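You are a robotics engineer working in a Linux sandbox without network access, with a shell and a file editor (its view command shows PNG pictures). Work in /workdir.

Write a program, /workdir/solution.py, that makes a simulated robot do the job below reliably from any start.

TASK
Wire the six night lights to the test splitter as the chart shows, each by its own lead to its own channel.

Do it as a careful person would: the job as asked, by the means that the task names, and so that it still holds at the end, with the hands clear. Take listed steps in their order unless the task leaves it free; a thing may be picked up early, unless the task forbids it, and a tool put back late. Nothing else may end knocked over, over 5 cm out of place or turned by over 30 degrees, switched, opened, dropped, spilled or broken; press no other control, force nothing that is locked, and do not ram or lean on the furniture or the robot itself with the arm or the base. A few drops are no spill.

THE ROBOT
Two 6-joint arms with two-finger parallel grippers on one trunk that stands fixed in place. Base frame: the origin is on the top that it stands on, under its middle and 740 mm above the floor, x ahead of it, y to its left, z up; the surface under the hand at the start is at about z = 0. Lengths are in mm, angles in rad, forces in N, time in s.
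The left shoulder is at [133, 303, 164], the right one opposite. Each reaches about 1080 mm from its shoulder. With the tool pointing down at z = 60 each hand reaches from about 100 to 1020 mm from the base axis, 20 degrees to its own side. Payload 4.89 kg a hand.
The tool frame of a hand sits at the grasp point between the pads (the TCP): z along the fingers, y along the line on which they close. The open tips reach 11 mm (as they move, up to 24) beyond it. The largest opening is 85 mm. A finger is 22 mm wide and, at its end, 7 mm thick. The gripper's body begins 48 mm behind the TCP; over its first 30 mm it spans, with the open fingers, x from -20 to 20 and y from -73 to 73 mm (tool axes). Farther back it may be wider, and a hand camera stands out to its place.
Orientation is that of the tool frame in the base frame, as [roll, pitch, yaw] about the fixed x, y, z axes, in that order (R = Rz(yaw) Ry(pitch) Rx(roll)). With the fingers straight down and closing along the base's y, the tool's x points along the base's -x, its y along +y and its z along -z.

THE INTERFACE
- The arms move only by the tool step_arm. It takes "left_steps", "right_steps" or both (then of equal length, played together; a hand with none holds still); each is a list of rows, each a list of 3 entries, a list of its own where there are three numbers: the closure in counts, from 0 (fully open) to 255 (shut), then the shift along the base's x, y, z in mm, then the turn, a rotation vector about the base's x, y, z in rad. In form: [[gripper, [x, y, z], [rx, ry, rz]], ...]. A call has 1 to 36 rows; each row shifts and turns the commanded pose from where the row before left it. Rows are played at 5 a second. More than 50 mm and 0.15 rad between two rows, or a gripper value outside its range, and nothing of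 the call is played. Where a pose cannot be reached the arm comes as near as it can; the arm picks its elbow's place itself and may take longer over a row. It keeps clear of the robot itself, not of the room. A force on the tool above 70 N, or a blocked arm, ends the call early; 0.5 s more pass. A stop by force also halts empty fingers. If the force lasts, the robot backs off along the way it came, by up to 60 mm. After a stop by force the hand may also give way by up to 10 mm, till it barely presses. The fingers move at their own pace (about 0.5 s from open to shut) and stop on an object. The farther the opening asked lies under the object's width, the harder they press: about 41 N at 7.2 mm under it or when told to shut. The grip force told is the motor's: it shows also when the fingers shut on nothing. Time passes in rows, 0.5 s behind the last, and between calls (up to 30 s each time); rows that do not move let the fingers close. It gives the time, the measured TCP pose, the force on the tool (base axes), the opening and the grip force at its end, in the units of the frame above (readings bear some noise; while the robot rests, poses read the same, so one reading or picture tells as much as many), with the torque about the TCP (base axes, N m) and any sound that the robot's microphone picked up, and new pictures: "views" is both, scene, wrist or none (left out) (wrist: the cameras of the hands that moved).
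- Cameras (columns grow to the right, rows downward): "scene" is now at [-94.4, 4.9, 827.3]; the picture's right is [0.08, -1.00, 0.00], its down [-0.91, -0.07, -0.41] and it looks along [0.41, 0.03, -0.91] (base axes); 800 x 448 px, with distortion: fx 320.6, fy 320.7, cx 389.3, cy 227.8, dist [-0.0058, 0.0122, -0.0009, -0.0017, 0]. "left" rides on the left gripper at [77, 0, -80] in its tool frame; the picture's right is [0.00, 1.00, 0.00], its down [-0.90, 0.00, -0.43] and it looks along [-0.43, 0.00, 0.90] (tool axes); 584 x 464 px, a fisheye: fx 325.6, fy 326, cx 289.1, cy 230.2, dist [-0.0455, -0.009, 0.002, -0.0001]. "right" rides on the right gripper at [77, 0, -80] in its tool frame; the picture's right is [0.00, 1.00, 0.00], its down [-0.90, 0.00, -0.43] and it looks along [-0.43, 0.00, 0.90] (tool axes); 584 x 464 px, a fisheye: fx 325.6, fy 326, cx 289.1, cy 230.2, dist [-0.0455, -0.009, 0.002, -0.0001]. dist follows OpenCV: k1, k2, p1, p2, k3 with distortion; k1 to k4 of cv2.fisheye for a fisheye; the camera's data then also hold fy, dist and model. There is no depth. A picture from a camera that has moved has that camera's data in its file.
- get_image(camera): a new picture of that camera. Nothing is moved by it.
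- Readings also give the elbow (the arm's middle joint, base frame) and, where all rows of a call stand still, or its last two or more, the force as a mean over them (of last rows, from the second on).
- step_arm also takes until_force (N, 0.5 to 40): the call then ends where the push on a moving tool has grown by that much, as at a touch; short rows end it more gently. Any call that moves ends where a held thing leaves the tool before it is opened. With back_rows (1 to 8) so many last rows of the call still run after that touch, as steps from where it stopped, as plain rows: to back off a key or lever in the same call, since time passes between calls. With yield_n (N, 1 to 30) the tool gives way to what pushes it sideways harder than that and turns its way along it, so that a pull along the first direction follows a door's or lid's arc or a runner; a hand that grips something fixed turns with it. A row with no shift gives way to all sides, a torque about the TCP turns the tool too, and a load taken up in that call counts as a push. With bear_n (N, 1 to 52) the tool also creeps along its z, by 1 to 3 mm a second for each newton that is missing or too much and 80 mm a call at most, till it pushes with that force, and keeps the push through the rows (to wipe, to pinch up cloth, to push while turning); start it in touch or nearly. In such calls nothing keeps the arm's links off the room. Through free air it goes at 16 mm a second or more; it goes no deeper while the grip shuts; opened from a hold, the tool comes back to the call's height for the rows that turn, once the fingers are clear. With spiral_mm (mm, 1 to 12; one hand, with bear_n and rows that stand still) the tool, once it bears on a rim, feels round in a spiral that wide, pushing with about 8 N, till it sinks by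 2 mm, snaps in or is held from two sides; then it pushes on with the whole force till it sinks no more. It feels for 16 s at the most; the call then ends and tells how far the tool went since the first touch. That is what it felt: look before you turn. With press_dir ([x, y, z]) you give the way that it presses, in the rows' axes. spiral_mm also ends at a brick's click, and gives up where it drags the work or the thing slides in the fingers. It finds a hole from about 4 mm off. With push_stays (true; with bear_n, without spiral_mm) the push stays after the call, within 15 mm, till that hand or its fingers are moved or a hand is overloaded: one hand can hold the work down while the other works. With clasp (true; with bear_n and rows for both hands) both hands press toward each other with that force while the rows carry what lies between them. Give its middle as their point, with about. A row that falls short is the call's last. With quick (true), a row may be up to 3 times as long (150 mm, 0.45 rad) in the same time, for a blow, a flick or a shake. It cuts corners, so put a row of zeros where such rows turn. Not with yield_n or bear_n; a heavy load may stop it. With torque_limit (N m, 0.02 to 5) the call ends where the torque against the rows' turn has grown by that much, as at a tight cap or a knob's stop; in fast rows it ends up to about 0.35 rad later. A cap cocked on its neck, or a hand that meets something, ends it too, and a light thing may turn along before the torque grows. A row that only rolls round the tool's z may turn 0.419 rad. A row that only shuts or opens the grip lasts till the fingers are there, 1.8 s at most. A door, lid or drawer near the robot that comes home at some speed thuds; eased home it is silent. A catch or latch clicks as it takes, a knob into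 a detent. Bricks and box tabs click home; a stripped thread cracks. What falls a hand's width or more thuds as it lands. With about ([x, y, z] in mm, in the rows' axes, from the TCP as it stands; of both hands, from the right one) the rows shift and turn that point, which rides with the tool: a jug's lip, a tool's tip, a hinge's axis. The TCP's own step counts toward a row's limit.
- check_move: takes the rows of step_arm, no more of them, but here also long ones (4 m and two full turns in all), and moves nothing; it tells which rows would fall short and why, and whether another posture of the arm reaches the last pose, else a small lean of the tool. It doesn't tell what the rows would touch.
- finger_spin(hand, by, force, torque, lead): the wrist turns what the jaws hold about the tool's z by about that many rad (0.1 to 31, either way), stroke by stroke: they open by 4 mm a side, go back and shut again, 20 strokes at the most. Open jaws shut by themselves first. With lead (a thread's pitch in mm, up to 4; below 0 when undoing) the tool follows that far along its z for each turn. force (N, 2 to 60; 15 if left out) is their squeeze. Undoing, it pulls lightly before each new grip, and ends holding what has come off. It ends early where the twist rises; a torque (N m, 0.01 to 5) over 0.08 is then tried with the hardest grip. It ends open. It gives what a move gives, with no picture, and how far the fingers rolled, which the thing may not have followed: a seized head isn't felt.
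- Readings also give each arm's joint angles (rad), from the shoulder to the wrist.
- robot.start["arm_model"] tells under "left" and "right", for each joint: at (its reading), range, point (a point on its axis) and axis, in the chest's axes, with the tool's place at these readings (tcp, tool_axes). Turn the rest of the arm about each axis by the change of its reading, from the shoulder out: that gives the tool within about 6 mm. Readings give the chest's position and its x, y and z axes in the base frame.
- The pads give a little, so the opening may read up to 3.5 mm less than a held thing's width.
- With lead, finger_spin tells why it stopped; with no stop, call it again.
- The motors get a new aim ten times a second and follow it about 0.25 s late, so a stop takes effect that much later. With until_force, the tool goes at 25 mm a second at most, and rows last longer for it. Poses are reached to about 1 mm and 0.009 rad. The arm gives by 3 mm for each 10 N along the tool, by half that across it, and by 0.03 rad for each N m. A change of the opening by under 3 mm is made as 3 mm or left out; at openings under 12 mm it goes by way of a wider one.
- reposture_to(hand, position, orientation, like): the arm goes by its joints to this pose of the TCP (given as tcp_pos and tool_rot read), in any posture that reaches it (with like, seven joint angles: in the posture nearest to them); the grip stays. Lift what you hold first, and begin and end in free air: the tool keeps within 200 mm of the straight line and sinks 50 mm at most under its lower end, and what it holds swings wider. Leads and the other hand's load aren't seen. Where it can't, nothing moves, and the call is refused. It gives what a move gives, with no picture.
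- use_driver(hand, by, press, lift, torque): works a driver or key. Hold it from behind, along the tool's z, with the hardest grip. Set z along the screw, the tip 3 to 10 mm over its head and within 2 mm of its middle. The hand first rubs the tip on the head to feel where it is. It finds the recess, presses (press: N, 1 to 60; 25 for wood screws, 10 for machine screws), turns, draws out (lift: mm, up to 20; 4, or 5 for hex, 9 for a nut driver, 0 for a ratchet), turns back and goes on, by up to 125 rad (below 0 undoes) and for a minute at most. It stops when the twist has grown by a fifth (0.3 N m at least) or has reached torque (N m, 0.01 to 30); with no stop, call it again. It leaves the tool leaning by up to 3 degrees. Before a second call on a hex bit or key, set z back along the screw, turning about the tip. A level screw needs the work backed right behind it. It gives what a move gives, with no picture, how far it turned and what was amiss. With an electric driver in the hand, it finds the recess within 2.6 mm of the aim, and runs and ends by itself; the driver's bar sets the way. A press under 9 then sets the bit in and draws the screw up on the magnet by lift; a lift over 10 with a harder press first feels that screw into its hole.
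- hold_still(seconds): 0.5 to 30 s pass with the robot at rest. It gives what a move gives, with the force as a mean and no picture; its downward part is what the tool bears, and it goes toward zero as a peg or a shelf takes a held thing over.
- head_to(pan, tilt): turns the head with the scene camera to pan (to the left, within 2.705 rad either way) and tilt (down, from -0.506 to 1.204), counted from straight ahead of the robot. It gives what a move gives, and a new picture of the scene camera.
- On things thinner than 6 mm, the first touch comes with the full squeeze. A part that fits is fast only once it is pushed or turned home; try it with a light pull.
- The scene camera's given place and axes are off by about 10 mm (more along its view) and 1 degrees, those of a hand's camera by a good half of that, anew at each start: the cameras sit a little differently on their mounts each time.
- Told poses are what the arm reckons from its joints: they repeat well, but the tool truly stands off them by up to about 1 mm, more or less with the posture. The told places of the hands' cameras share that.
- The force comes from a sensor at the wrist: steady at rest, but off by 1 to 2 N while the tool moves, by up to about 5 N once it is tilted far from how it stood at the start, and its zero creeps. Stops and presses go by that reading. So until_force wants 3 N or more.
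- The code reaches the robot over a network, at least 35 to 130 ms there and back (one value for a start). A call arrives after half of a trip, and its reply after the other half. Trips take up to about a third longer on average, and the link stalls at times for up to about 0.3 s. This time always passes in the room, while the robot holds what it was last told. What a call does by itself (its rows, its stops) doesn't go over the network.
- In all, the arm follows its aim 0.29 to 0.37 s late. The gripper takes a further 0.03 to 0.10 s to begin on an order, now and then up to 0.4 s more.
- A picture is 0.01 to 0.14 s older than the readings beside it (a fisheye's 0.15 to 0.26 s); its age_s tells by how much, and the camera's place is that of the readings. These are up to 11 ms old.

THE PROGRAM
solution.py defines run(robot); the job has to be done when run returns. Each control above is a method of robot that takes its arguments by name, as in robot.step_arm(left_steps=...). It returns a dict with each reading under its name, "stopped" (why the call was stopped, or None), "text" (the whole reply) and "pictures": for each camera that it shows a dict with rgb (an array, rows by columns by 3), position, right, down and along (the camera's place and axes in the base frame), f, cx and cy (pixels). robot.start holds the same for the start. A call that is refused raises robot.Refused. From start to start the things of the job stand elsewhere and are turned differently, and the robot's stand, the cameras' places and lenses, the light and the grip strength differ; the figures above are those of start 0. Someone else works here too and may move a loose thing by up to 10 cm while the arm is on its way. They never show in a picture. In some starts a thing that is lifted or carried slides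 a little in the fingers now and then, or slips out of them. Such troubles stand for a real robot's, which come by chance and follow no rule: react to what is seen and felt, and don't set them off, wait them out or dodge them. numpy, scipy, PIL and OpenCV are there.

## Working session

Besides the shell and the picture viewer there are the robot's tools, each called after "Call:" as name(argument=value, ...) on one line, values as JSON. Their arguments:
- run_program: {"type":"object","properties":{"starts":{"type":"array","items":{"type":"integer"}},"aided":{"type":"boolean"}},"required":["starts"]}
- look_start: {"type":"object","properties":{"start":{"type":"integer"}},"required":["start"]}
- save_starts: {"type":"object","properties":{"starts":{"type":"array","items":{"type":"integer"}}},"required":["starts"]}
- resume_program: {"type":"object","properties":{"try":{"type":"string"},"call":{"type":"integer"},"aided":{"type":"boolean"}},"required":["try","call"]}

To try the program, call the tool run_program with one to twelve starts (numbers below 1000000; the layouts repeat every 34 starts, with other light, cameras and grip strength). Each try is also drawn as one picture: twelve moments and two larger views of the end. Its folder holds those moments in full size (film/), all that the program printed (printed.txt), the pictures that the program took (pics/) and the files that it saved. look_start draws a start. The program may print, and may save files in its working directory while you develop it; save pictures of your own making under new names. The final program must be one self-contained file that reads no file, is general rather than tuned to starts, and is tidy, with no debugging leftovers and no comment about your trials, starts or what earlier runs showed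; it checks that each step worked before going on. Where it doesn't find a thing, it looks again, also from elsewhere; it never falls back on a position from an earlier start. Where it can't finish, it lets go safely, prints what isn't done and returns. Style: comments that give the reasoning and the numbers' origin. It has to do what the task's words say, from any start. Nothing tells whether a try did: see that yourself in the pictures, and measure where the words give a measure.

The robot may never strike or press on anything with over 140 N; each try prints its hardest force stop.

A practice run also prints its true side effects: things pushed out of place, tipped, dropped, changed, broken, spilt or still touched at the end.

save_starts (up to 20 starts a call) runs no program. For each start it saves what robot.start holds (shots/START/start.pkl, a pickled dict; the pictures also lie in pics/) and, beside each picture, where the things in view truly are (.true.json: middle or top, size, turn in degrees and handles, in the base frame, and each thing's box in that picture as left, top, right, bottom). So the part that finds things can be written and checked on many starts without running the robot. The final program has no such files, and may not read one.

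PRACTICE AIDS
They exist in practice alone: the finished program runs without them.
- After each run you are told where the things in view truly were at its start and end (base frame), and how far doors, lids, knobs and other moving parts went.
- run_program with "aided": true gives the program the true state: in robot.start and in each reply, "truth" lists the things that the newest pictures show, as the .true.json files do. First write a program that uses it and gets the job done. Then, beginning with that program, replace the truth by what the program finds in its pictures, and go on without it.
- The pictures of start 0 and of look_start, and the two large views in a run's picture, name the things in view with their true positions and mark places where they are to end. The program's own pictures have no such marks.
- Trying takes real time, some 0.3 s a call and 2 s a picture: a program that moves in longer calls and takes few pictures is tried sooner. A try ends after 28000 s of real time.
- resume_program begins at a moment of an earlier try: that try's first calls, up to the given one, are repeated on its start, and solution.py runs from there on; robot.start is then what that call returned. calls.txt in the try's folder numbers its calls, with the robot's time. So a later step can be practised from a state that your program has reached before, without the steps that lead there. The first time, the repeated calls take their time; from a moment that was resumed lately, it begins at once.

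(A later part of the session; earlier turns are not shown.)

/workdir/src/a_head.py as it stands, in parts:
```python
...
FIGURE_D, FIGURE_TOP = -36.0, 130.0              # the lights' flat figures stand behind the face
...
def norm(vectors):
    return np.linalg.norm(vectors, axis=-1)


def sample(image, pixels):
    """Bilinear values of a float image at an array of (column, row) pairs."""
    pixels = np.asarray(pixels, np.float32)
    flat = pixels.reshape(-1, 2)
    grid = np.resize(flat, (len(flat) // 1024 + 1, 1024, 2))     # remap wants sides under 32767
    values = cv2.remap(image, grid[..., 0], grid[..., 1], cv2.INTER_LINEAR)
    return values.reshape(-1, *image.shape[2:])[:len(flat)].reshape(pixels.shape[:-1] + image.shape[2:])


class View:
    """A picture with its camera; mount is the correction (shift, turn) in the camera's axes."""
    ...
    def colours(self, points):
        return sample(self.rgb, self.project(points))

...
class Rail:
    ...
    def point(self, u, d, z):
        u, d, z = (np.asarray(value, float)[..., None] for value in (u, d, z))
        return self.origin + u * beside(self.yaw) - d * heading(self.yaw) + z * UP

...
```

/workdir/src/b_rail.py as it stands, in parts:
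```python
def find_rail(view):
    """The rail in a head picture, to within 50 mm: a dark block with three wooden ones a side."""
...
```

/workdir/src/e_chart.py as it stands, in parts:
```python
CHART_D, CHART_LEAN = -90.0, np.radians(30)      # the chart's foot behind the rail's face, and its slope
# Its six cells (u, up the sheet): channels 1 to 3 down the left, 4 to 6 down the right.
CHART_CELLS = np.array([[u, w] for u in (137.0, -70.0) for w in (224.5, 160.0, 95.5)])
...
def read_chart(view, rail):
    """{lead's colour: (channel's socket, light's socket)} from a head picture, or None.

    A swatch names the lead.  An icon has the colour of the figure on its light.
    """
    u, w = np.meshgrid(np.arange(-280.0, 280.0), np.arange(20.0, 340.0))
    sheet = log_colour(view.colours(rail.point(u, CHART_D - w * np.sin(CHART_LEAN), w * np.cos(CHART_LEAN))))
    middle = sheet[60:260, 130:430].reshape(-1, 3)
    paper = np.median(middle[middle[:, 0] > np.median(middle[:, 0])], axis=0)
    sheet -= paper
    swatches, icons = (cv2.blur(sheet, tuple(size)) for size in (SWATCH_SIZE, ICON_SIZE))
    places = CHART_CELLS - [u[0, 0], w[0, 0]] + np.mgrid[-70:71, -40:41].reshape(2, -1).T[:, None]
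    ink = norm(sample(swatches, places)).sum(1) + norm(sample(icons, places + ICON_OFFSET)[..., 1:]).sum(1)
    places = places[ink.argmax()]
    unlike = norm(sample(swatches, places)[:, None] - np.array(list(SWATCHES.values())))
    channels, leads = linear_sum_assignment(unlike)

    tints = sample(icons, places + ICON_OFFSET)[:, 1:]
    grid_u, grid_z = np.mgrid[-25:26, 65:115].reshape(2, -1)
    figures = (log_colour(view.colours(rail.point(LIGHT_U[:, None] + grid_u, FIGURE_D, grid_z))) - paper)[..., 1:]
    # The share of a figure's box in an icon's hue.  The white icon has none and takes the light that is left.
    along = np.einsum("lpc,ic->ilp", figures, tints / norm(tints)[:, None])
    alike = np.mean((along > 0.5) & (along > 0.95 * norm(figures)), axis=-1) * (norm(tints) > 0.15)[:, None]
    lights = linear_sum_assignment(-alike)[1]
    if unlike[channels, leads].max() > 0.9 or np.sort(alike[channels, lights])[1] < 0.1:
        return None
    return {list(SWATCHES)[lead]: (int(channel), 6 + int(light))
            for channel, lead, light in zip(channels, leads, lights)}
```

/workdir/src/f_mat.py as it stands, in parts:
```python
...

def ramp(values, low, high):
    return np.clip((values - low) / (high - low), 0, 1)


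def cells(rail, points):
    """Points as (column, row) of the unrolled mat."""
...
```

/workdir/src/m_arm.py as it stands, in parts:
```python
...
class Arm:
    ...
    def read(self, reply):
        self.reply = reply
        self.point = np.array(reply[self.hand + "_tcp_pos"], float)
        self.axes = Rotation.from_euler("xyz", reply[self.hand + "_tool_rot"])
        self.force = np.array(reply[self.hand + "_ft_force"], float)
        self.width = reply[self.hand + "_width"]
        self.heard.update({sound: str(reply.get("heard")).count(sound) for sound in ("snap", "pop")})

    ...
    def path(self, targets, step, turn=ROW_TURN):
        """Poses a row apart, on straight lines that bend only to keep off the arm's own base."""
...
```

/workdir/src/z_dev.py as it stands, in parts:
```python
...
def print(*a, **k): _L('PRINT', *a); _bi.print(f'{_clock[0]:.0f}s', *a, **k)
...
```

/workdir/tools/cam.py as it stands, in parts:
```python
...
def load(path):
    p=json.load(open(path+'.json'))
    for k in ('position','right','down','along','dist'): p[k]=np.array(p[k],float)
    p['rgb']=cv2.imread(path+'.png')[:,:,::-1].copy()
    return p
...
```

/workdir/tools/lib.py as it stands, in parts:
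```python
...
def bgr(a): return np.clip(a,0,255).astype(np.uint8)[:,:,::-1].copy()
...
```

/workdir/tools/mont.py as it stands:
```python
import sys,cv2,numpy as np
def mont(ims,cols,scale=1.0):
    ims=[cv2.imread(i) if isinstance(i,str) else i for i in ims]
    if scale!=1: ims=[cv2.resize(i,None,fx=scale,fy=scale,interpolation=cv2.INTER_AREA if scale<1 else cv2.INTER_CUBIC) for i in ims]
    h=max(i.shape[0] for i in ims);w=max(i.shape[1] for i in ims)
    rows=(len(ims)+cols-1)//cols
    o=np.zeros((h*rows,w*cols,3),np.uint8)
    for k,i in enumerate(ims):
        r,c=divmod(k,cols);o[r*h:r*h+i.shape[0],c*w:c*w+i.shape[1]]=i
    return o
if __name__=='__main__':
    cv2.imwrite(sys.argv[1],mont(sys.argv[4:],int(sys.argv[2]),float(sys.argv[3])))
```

```bash
cd /workdir && sleep 420; cat v/head.txt; pgrep -f t_head | wc -l; python - <<'EOF'
import cv2,sys
sys.path.insert(0,'tools')
from mont import mont
cv2.imwrite('v/m.png',mont([cv2.imread(f'shots/{s}/pics/000_scene.png') for s in (264,243,252,28)],2,1))
EOF
```

```text
100 [[-24.   -25.  ]
 [-21.   -21.05]
 [ -4.     1.  ]
 [ 21.05  18.05]
 [ 23.    23.  ]]
Counter({'None': 71, 'ok': 29})
(200, [np.float64(3.0), np.float64(20.0)], 0, None, [0.94, 0.93])
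(201, [np.float64(-17.0), np.float64(5.0)], 1, None, [1.0, 0.99])
(202, [np.float64(1.0), np.float64(1.0)], -1, None, [0.99, 0.97])
(203, [np.float64(15.0), np.float64(-4.0)], 0, None, [0.89, 0.97])
(204, [np.float64(-13.0), np.float64(18.0)], 1, None, [0.91, 0.96])
(205, [np.float64(-22.0), np.float64(-10.0)], 1, None, [1.0, 0.8])
(207, [np.float64(-15.0), np.float64(-1.0)], 0, None, [0.98, 0.97])
(208, [np.float64(-9.0), np.float64(18.0)], 1, None, [0.91, 0.74])
(209, [np.float64(-15.0), np.float64(-15.0)], 0, None, [0.98, 0.99])
(210, [np.float64(22.0), np.float64(-3.0)], 1, None, [1.0, 0.97])
(212, [np.float64(5.0), np.float64(-11.0)], -1, None, [0.96, 0.99])
(213, [np.float64(-3.0), np.float64(12.0)], 0, None, [1.0, 1.0])
(217, [np.float64(2.0), np.float64(13.0)], -1, None, [0.98, 0.96])
(219, [np.float64(-7.0), np.float64(4.0)], 0, None, [0.93, 0.97])
(220, [np.float64(11.0), np.float64(10.0)], 0, None, [1.0, 0.98])
(221, [np.float64(-10.0), np.float64(-9.0)], 1, None, [1.0, 0.87])
(222, [np.float64(-11.0), np.float64(21.0)], -1, None, [0.88, 0.75])
(224, [np.float64(8.0), np.float64(10.0)], -1, None, [1.0, 0.97])
(226, [np.float64(-19.0), np.float64(-25.0)], 1, None, [1.0, 0.99])
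(227, [np.float64(-4.0), np.float64(12.0)], 1, None, [0.99, 0.97])
(228, [np.float64(6.0), np.float64(-1.0)], 0, None, [1.0, 1.0])
(229, [np.float64(-6.0), np.float64(1.0)], 3, None, [0.98, 0.98])
(232, [np.float64(-14.0), np.float64(-14.0)], 1, None, [1.0, 0.99])
(234, [np.float64(-7.0), np.float64(-25.0)], -1, None, [0.93, 0.99])
(236, [np.float64(-15.0), np.float64(5.0)], 0, None, [0.98, 0.97])
(239, [np.float64(-18.0), np.float64(-1.0)], 0, None, [1.0, 0.97])
(241, [np.float64(15.0), np.float64(5.0)], 0, None, [1.0, 0.91])
(242, [np.float64(13.0), np.float64(3.0)], -1, None, [0.83, 0.95])
(243, [np.float64(-8.0), np.float64(-2.0)], 1, None, [0.94, 1.0])
(244, [np.float64(23.0), np.float64(11.0)], 0, None, [1.0, 1.0])
(245, [np.float64(11.0), np.float64(7.0)], -2, None, [0.99, 0.96])
(246, [np.float64(6.0), np.float64(-13.0)], 0, None, [0.54, 0.84])
(247, [np.float64(-3.0), np.float64(-3.0)], 0, None, [1.0, 0.99])
(248, [np.float64(15.0), np.float64(-3.0)], -2, None, [0.82, 0.99])
(251, [np.float64(-10.0), np.float64(-5.0)], 1, None, [1.0, 0.89])
(253, [np.float64(-13.0), np.float64(-5.0)], -1, None, [0.94, 0.3])
(255, [np.float64(4.0), np.float64(-5.0)], 2, None, [1.0, 0.92])
(256, [np.float64(23.0), np.float64(17.0)], -2, None, [0.96, 0.99])
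(257, [np.float64(-4.0), np.float64(2.0)], -2, None, [1.0, 0.93])
(258, [np.float64(9.0), np.float64(-1.0)], 0, None, [0.87, 0.99])
(259, [np.float64(-1.0), np.float64(-5.0)], -1, None, [1.0, 0.97])
(260, [np.float64(-1.0), np.float64(-12.0)], 1, None, [1.0, 0.97])
(261, [np.float64(9.0), np.float64(2.0)], 0, None, [0.95, 0.92])
(262, [np.float64(-4.0), np.float64(10.0)], -1, None, [0.96, 0.97])
(263, [np.float64(18.0), np.float64(5.0)], 0, None, [1.0, 0.81])
(266, [np.float64(4.0), np.float64(4.0)], 1, None, [1.0, 0.93])
(268, [np.float64(3.0), np.float64(-1.0)], 0, None, [0.99, 0.97])
(269, [np.float64(-6.0), np.float64(-4.0)], 0, None, [1.0, 0.99])
(270, [np.float64(10.0), np.float64(-21.0)], -2, None, [1.0, 0.88])
(271, [np.float64(3.0), np.float64(-1.0)], 0, None, [0.89, 1.0])
(273, [np.float64(-19.0), np.float64(-13.0)], 1, None, [1.0, 0.98])
(274, [np.float64(2.0), np.float64(-7.0)], -1, None, [1.0, 0.99])
(275, [np.float64(-16.0), np.float64(2.0)], -1, None, [0.94, 0.96])
(276, [np.float64(-12.0), np.float64(-15.0)], 1, None, [0.9, 0.65])
(277, [np.float64(-20.0), np.float64(1.0)], 2, None, [1.0, 0.95])
(278, [np.float64(23.0), np.float64(-19.0)], 0, None, [1.0, 0.98])
(279, [np.float64(8.0), np.float64(4.0)], -2, None, [1.0, 0.99])
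(280, [np.float64(1.0), np.float64(9.0)], 1, None, [0.88, 0.99])
(281, [np.float64(-4.0), np.float64(-11.0)], 2, None, [0.97, 0.99])
(282, [np.float64(0.0), np.float64(14.0)], 0, None, [1.0, 0.93])
(284, [np.float64(-11.0), np.float64(1.0)], 2, None, [1.0, 1.0])
(285, [np.float64(-16.0), np.float64(-6.0)], 3, None, [0.97, 0.87])
(287, [np.float64(-7.0), np.float64(4.0)], 0, None, [0.93, 0.96])
(289, [np.float64(-6.0), np.float64(5.0)], 0, None, [0.95, 0.99])
(290, [np.float64(-19.0), np.float64(-19.0)], 1, None, [0.99, 1.0])
(292, [np.float64(-16.0), np.float64(-1.0)], -1, None, [1.0, 0.99])
(293, [np.float64(-23.0), np.float64(11.0)], 1, None, [0.92, 0.97])
(294, [np.float64(-2.0), np.float64(-17.0)], -2, None, [0.96, 0.96])
(295, [np.float64(21.0), np.float64(-7.0)], 0, None, [0.98, 0.99])
(296, [np.float64(-11.0), np.float64(4.0)], -2, None, [0.93, 0.98])
(297, [np.float64(-12.0), np.float64(15.0)], 2, None, [0.99, 0.98])
[[0.54 0.3 ]
 [0.88 0.81]
 [0.94 0.93]
 [0.99 0.97]]
0
```

View /workdir/v/m.png

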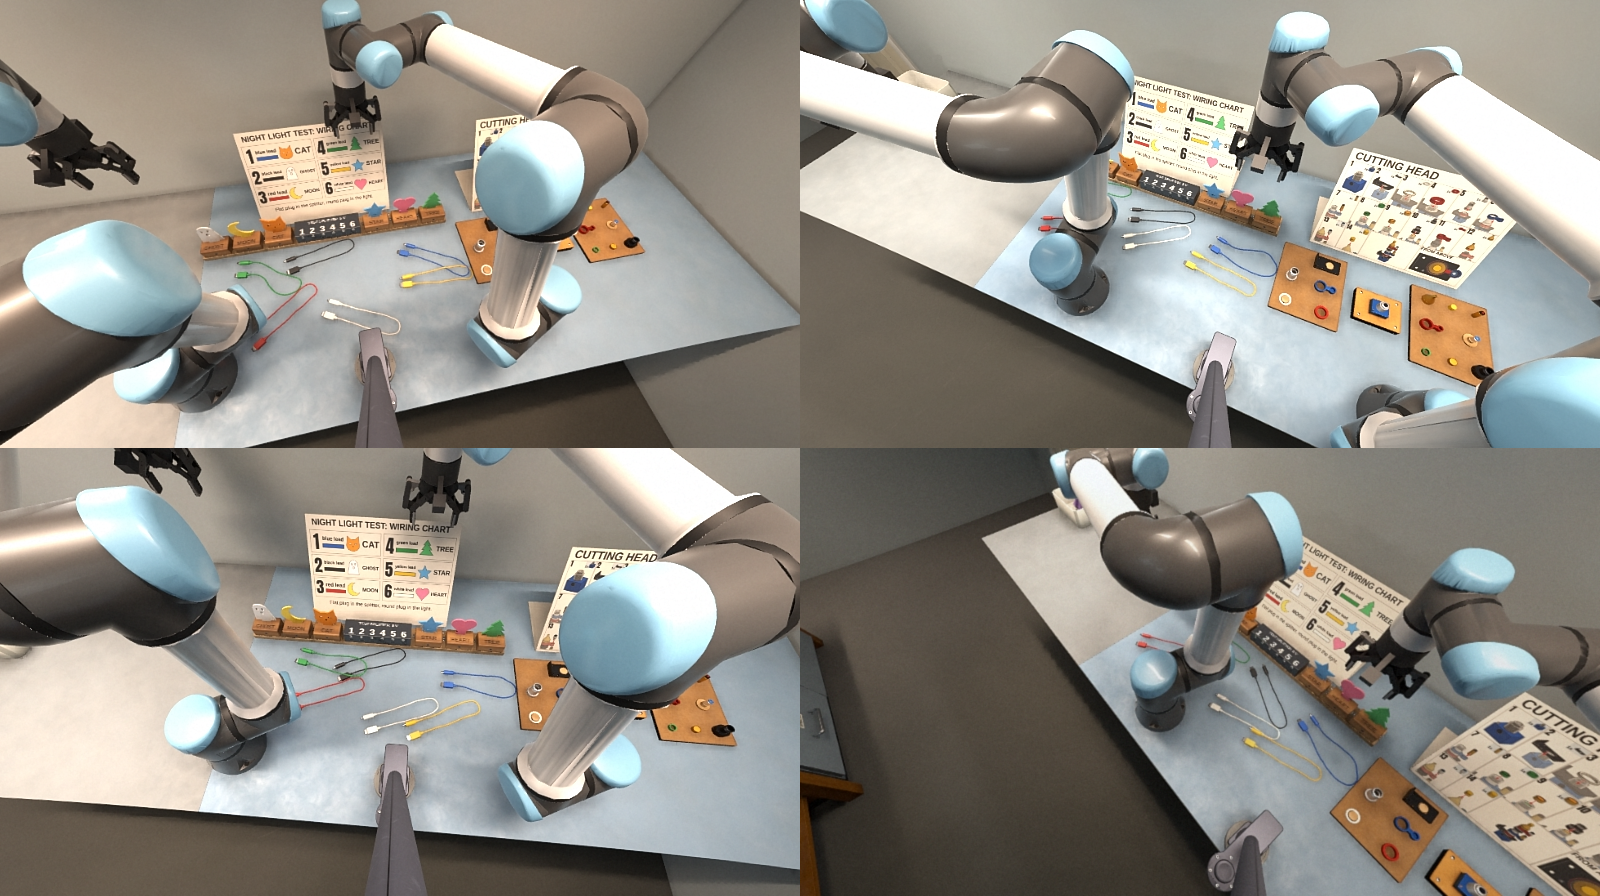

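```bash
cd /workdir && cat > tools/t_gain.py <<'EOF'
exec(open('/workdir/tools/lib.py').read())
from multiprocessing import Pool
import warnings;warnings.simplefilter('ignore')
CH={'blue':(0,8),'black':(1,6),'red':(2,7),'green':(3,11),'yellow':(4,9),'white':(5,10)}
bad={int(x) for x in re.findall(r'^\((\d+),',open('/workdir/v/head.txt').read(),re.M)}
G=(0.55,0.75,1.25,1.45,1.65,1.9)
def job(s):
    p=pickle.load(open(f'/workdir/shots/{s}/start.pkl','rb'))['pictures']['scene'];r0=find_rail(View(p));out=[]
    for g in G:
        v=View({**p,'rgb':np.clip(p['rgb']*g,0,255).round()});r=find_rail(v) if g in(0.55,1.65,1.9) else r0
        try: c=read_chart(v,r);c='ok' if c==CH else 'none' if c is None else 'WRONG'
        except Exception as e: c='crash'
        out.append(c+('' if norm(r.origin-r0.origin)<25 else '/rail'))
    return out
if __name__=='__main__':
    R=Pool(2).map(job,[s for s in range(200,300) if s not in bad])
    for g,col in zip(G,zip(*R)): print(g,dict(collections.Counter(col)))
EOF
time python tools/t_gain.py
```

```text
0.55 {'ok': 27, 'none': 2}
0.75 {'ok': 28, 'none': 1}
1.25 {'none': 7, 'ok': 21, 'crash': 1}
1.45 {'crash': 5, 'none': 14, 'ok': 10}
1.65 {'crash': 15, 'ok': 5, 'none': 9}
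1.9 {'crash': 20, 'none': 6, 'ok': 3}
real	1m10.716s
user	1m53.999s
sys	0m16.037s
```

```bash
cd /workdir && cat > tools/t_gain2.py <<'EOF'
exec(open('/workdir/tools/lib.py').read())
src=open('/workdir/src/e_chart.py').read().replace('middle[:, 0] > np.median','middle[:, 0] >= np.median').replace('    if unlike[channels, leads].max()','    return dict(locals())\n    if unlike[channels, leads].max()');exec(src)
bad={int(x) for x in re.findall(r'^\((\d+),',open('/workdir/v/head.txt').read(),re.M)}
ims=[]
for s in [s for s in range(200,300) if s not in bad][:int(sys.argv[1])]:
    p=pickle.load(open(f'/workdir/shots/{s}/start.pkl','rb'))['pictures']['scene'];r=find_rail(View(p))
    for g in (1,1.45,1.9):
        v=View({**p,'rgb':np.clip(p['rgb']*g,0,255).round()});L=read_chart(v,r)
        print(s,g,'paper',int(np.exp(L['paper'][0])),L['leads'],L['unlike'][L['channels'],L['leads']],L['lights'],L['alike'][L['channels'],L['lights']],norm(L['tints']))
        a=v.colours(r.point(np.arange(400,-400,-1.5)[None],CHART_D-np.arange(300,20,-1.5)[:,None]*.5,np.arange(300,20,-1.5)[:,None]*.866))
        b=v.colours(r.point(np.arange(400,-400,-1.5)[None],FIGURE_D,np.arange(140,30,-1.5)[:,None]));ims.append(bgr(np.vstack([a,b])))
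cv2.imwrite('/workdir/v/m.png',mont(ims,3,1))
EOF
python tools/t_gain2.py 4; grep -c read_chart runs/0{16,19,24,31}_*/log.txt | cut -d: -f2 | sort | uniq -c
```

```text
206 1 paper 227 [3 4 0 2 1 5] [0.19 0.27 0.25 0.15 0.21 0.04] [2 0 1 5 3 4] [0.95 0.   0.25 0.68 0.56 0.69] [0.61 0.06 0.23 0.4  0.27 0.38]
206 1.45 paper 260 [3 4 0 2 1 5] [0.42 0.52 0.43 0.35 0.23 0.06] [2 0 1 5 3 4] [0.86 0.   0.27 0.69 0.   0.69] [0.66 0.   0.19 0.4  0.15 0.19]
206 1.9 paper 260 [3 4 0 2 1 5] [0.66 0.74 0.69 0.58 0.47 0.05] [2 0 1 5 3 4] [0.83 0.   0.   0.7  0.   0.  ] [0.53 0.   0.05 0.18 0.02 0.  ]
211 1 paper 217 [3 4 0 2 1 5] [0.24 0.22 0.32 0.28 0.38 0.04] [2 0 1 5 3 4] [0.98 0.   0.37 0.66 0.53 0.68] [0.63 0.05 0.27 0.38 0.27 0.38]
211 1.45 paper 260 [3 4 0 2 1 5] [0.44 0.45 0.38 0.42 0.31 0.08] [2 0 1 5 3 4] [0.92 0.   0.42 0.67 0.   0.71] [0.7  0.01 0.26 0.38 0.13 0.22]
211 1.9 paper 260 [3 4 0 2 1 5] [0.61 0.65 0.62 0.62 0.54 0.05] [1 0 2 5 3 4] [0.35 0.   0.   0.64 0.   0.  ] [0.63 0.   0.11 0.2  0.04 0.04]
214 1 paper 169 [3 4 0 2 1 5] [0.24 0.18 0.29 0.2  0.36 0.03] [2 0 1 5 3 4] [0.92 0.   0.49 0.69 0.55 0.74] [0.61 0.05 0.29 0.41 0.3  0.42]
214 1.45 paper 238 [3 4 0 2 1 5] [0.28 0.22 0.22 0.23 0.34 0.03] [2 0 1 5 3 4] [0.93 0.   0.5  0.68 0.49 0.77] [0.62 0.07 0.3  0.37 0.26 0.47]
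214 1.9 paper 260 [3 4 0 2 1 5] [0.46 0.43 0.3  0.24 0.16 0.06] [2 0 1 5 3 4] [0.28 0.   0.53 0.71 0.   0.77] [0.67 0.01 0.32 0.43 0.15 0.31]
215 1 paper 224 [3 4 0 2 1 5] [0.3  0.34 0.43 0.26 0.34 0.1 ] [2 0 1 5 3 4] [0.97 0.   0.32 0.62 0.54 0.67] [0.6  0.07 0.23 0.39 0.27 0.44]
215 1.45 paper 260 [3 4 0 2 1 5] [0.55 0.6  0.54 0.44 0.3  0.08] [2 0 1 5 3 4] [0.42 0.   0.37 0.63 0.   0.73] [0.66 0.   0.21 0.37 0.12 0.39]
215 1.9 paper 260 [3 4 0 2 1 5] [0.72 0.82 0.82 0.66 0.54 0.05] [2 0 1 5 3 4] [0.36 0.   0.   0.33 0.   0.66] [0.55 0.   0.06 0.15 0.04 0.17]
     48 1<string>:37: RuntimeWarning: invalid value encountered in divide
```

View /workdir/v/m.png

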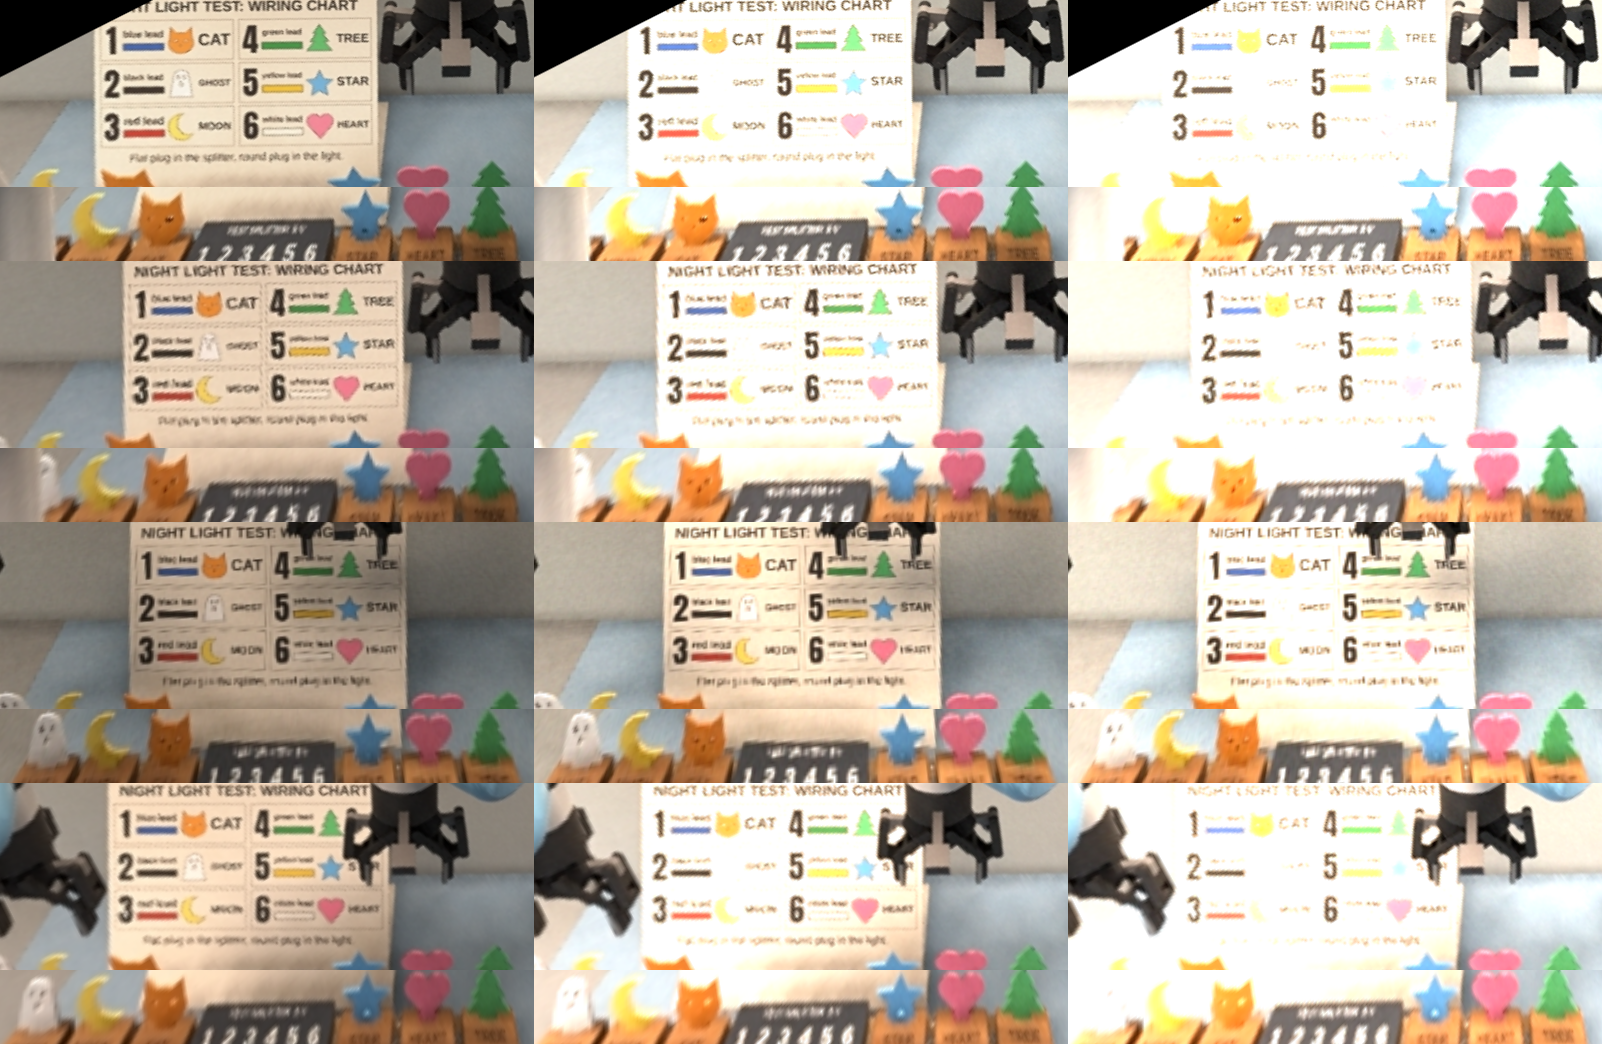

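```bash
cd /workdir && python - <<'EOF'
def sub(f,a,b):
    t=open(f).read();assert t.count(a)==1,(f,a,t.count(a));open(f,'w').write(t.replace(a,b))
f='src/e_chart.py'
sub(f,'middle[:, 0] > np.median','middle[:, 0] >= np.median')
sub(f,'''    along = np.einsum("lpc,ic->ilp", figures, tints / norm(tints)[:, None])
    alike = np.mean((along > 0.5) & (along > 0.95 * norm(figures)), axis=-1) * (norm(tints) > 0.15)[:, None]
''','''    # In a bright picture the paper clips and the icons' hues shift by up to 30 degrees.
    along = np.einsum("lpc,ic->ilp", figures, tints / (norm(tints)[:, None] + 1e-6))
    alike = np.mean((along > 0.4) * ramp(along / (norm(figures) + 1e-6), 0.8, 1.0) ** 2, axis=-1)
    alike[norm(tints).argmin()] = 0
''')
t=open('src/f_mat.py').read();r='''def ramp(values, low, high):
    return np.clip((values - low) / (high - low), 0, 1)


'''
open('src/f_mat.py','w').write(t.replace(r,''))
sub('src/a_head.py','def sample(image, pixels):',r+'def sample(image, pixels):')
t=open('tools/t_gain.py').read().replace('G=(0.55,0.75,','G=(0.55,0.75,1,');open('tools/t_gain.py','w').write(t)
EOF
python tools/t_gain.py;  python tools/t_gain2.py 3
```

```text
0.55 {'ok': 28, 'none': 1}
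0.75 {'ok': 29}
1 {'ok': 29}
1.25 {'ok': 27, 'none': 2}
1.45 {'ok': 24, 'none': 5}
1.65 {'none': 13, 'ok': 16}
1.9 {'ok': 17, 'none': 12}
206 1 paper 227 [3 4 0 2 1 5] [0.19 0.27 0.25 0.15 0.21 0.04] [2 0 1 5 3 4] [0.95 0.   0.27 0.67 0.66 0.71] [0.61 0.06 0.23 0.4  0.27 0.38]
206 1.45 paper 260 [3 4 0 2 1 5] [0.42 0.52 0.43 0.35 0.23 0.06] [2 0 1 5 3 4] [0.66 0.   0.28 0.63 0.15 0.7 ] [0.66 0.   0.19 0.4  0.15 0.19]
206 1.9 paper 260 [3 4 0 2 1 5] [0.66 0.74 0.69 0.58 0.47 0.05] [2 0 1 5 3 4] [0.68 0.   0.25 0.58 0.21 0.43] [0.53 0.   0.05 0.18 0.02 0.  ]
211 1 paper 217 [3 4 0 2 1 5] [0.24 0.22 0.32 0.28 0.38 0.04] [2 0 1 5 3 4] [0.98 0.   0.42 0.65 0.64 0.71] [0.63 0.05 0.27 0.38 0.27 0.38]
211 1.45 paper 260 [3 4 0 2 1 5] [0.44 0.45 0.38 0.42 0.31 0.08] [2 0 1 5 3 4] [0.69 0.   0.41 0.58 0.2  0.73] [0.7  0.01 0.26 0.38 0.13 0.22]
211 1.9 paper 260 [3 4 0 2 1 5] [0.61 0.65 0.62 0.62 0.54 0.05] [2 0 1 5 3 4] [0.48 0.   0.39 0.51 0.01 0.2 ] [0.63 0.   0.11 0.2  0.04 0.04]
214 1 paper 169 [3 4 0 2 1 5] [0.24 0.18 0.29 0.2  0.36 0.03] [2 0 1 5 3 4] [0.92 0.   0.54 0.71 0.66 0.77] [0.61 0.05 0.29 0.41 0.3  0.42]
214 1.45 paper 238 [3 4 0 2 1 5] [0.28 0.22 0.22 0.23 0.34 0.03] [2 0 1 5 3 4] [0.91 0.   0.54 0.7  0.59 0.79] [0.62 0.07 0.3  0.37 0.26 0.47]
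214 1.9 paper 260 [3 4 0 2 1 5] [0.46 0.43 0.3  0.24 0.16 0.06] [2 0 1 5 3 4] [0.47 0.   0.49 0.67 0.4  0.78] [0.67 0.01 0.32 0.43 0.15 0.31]
```

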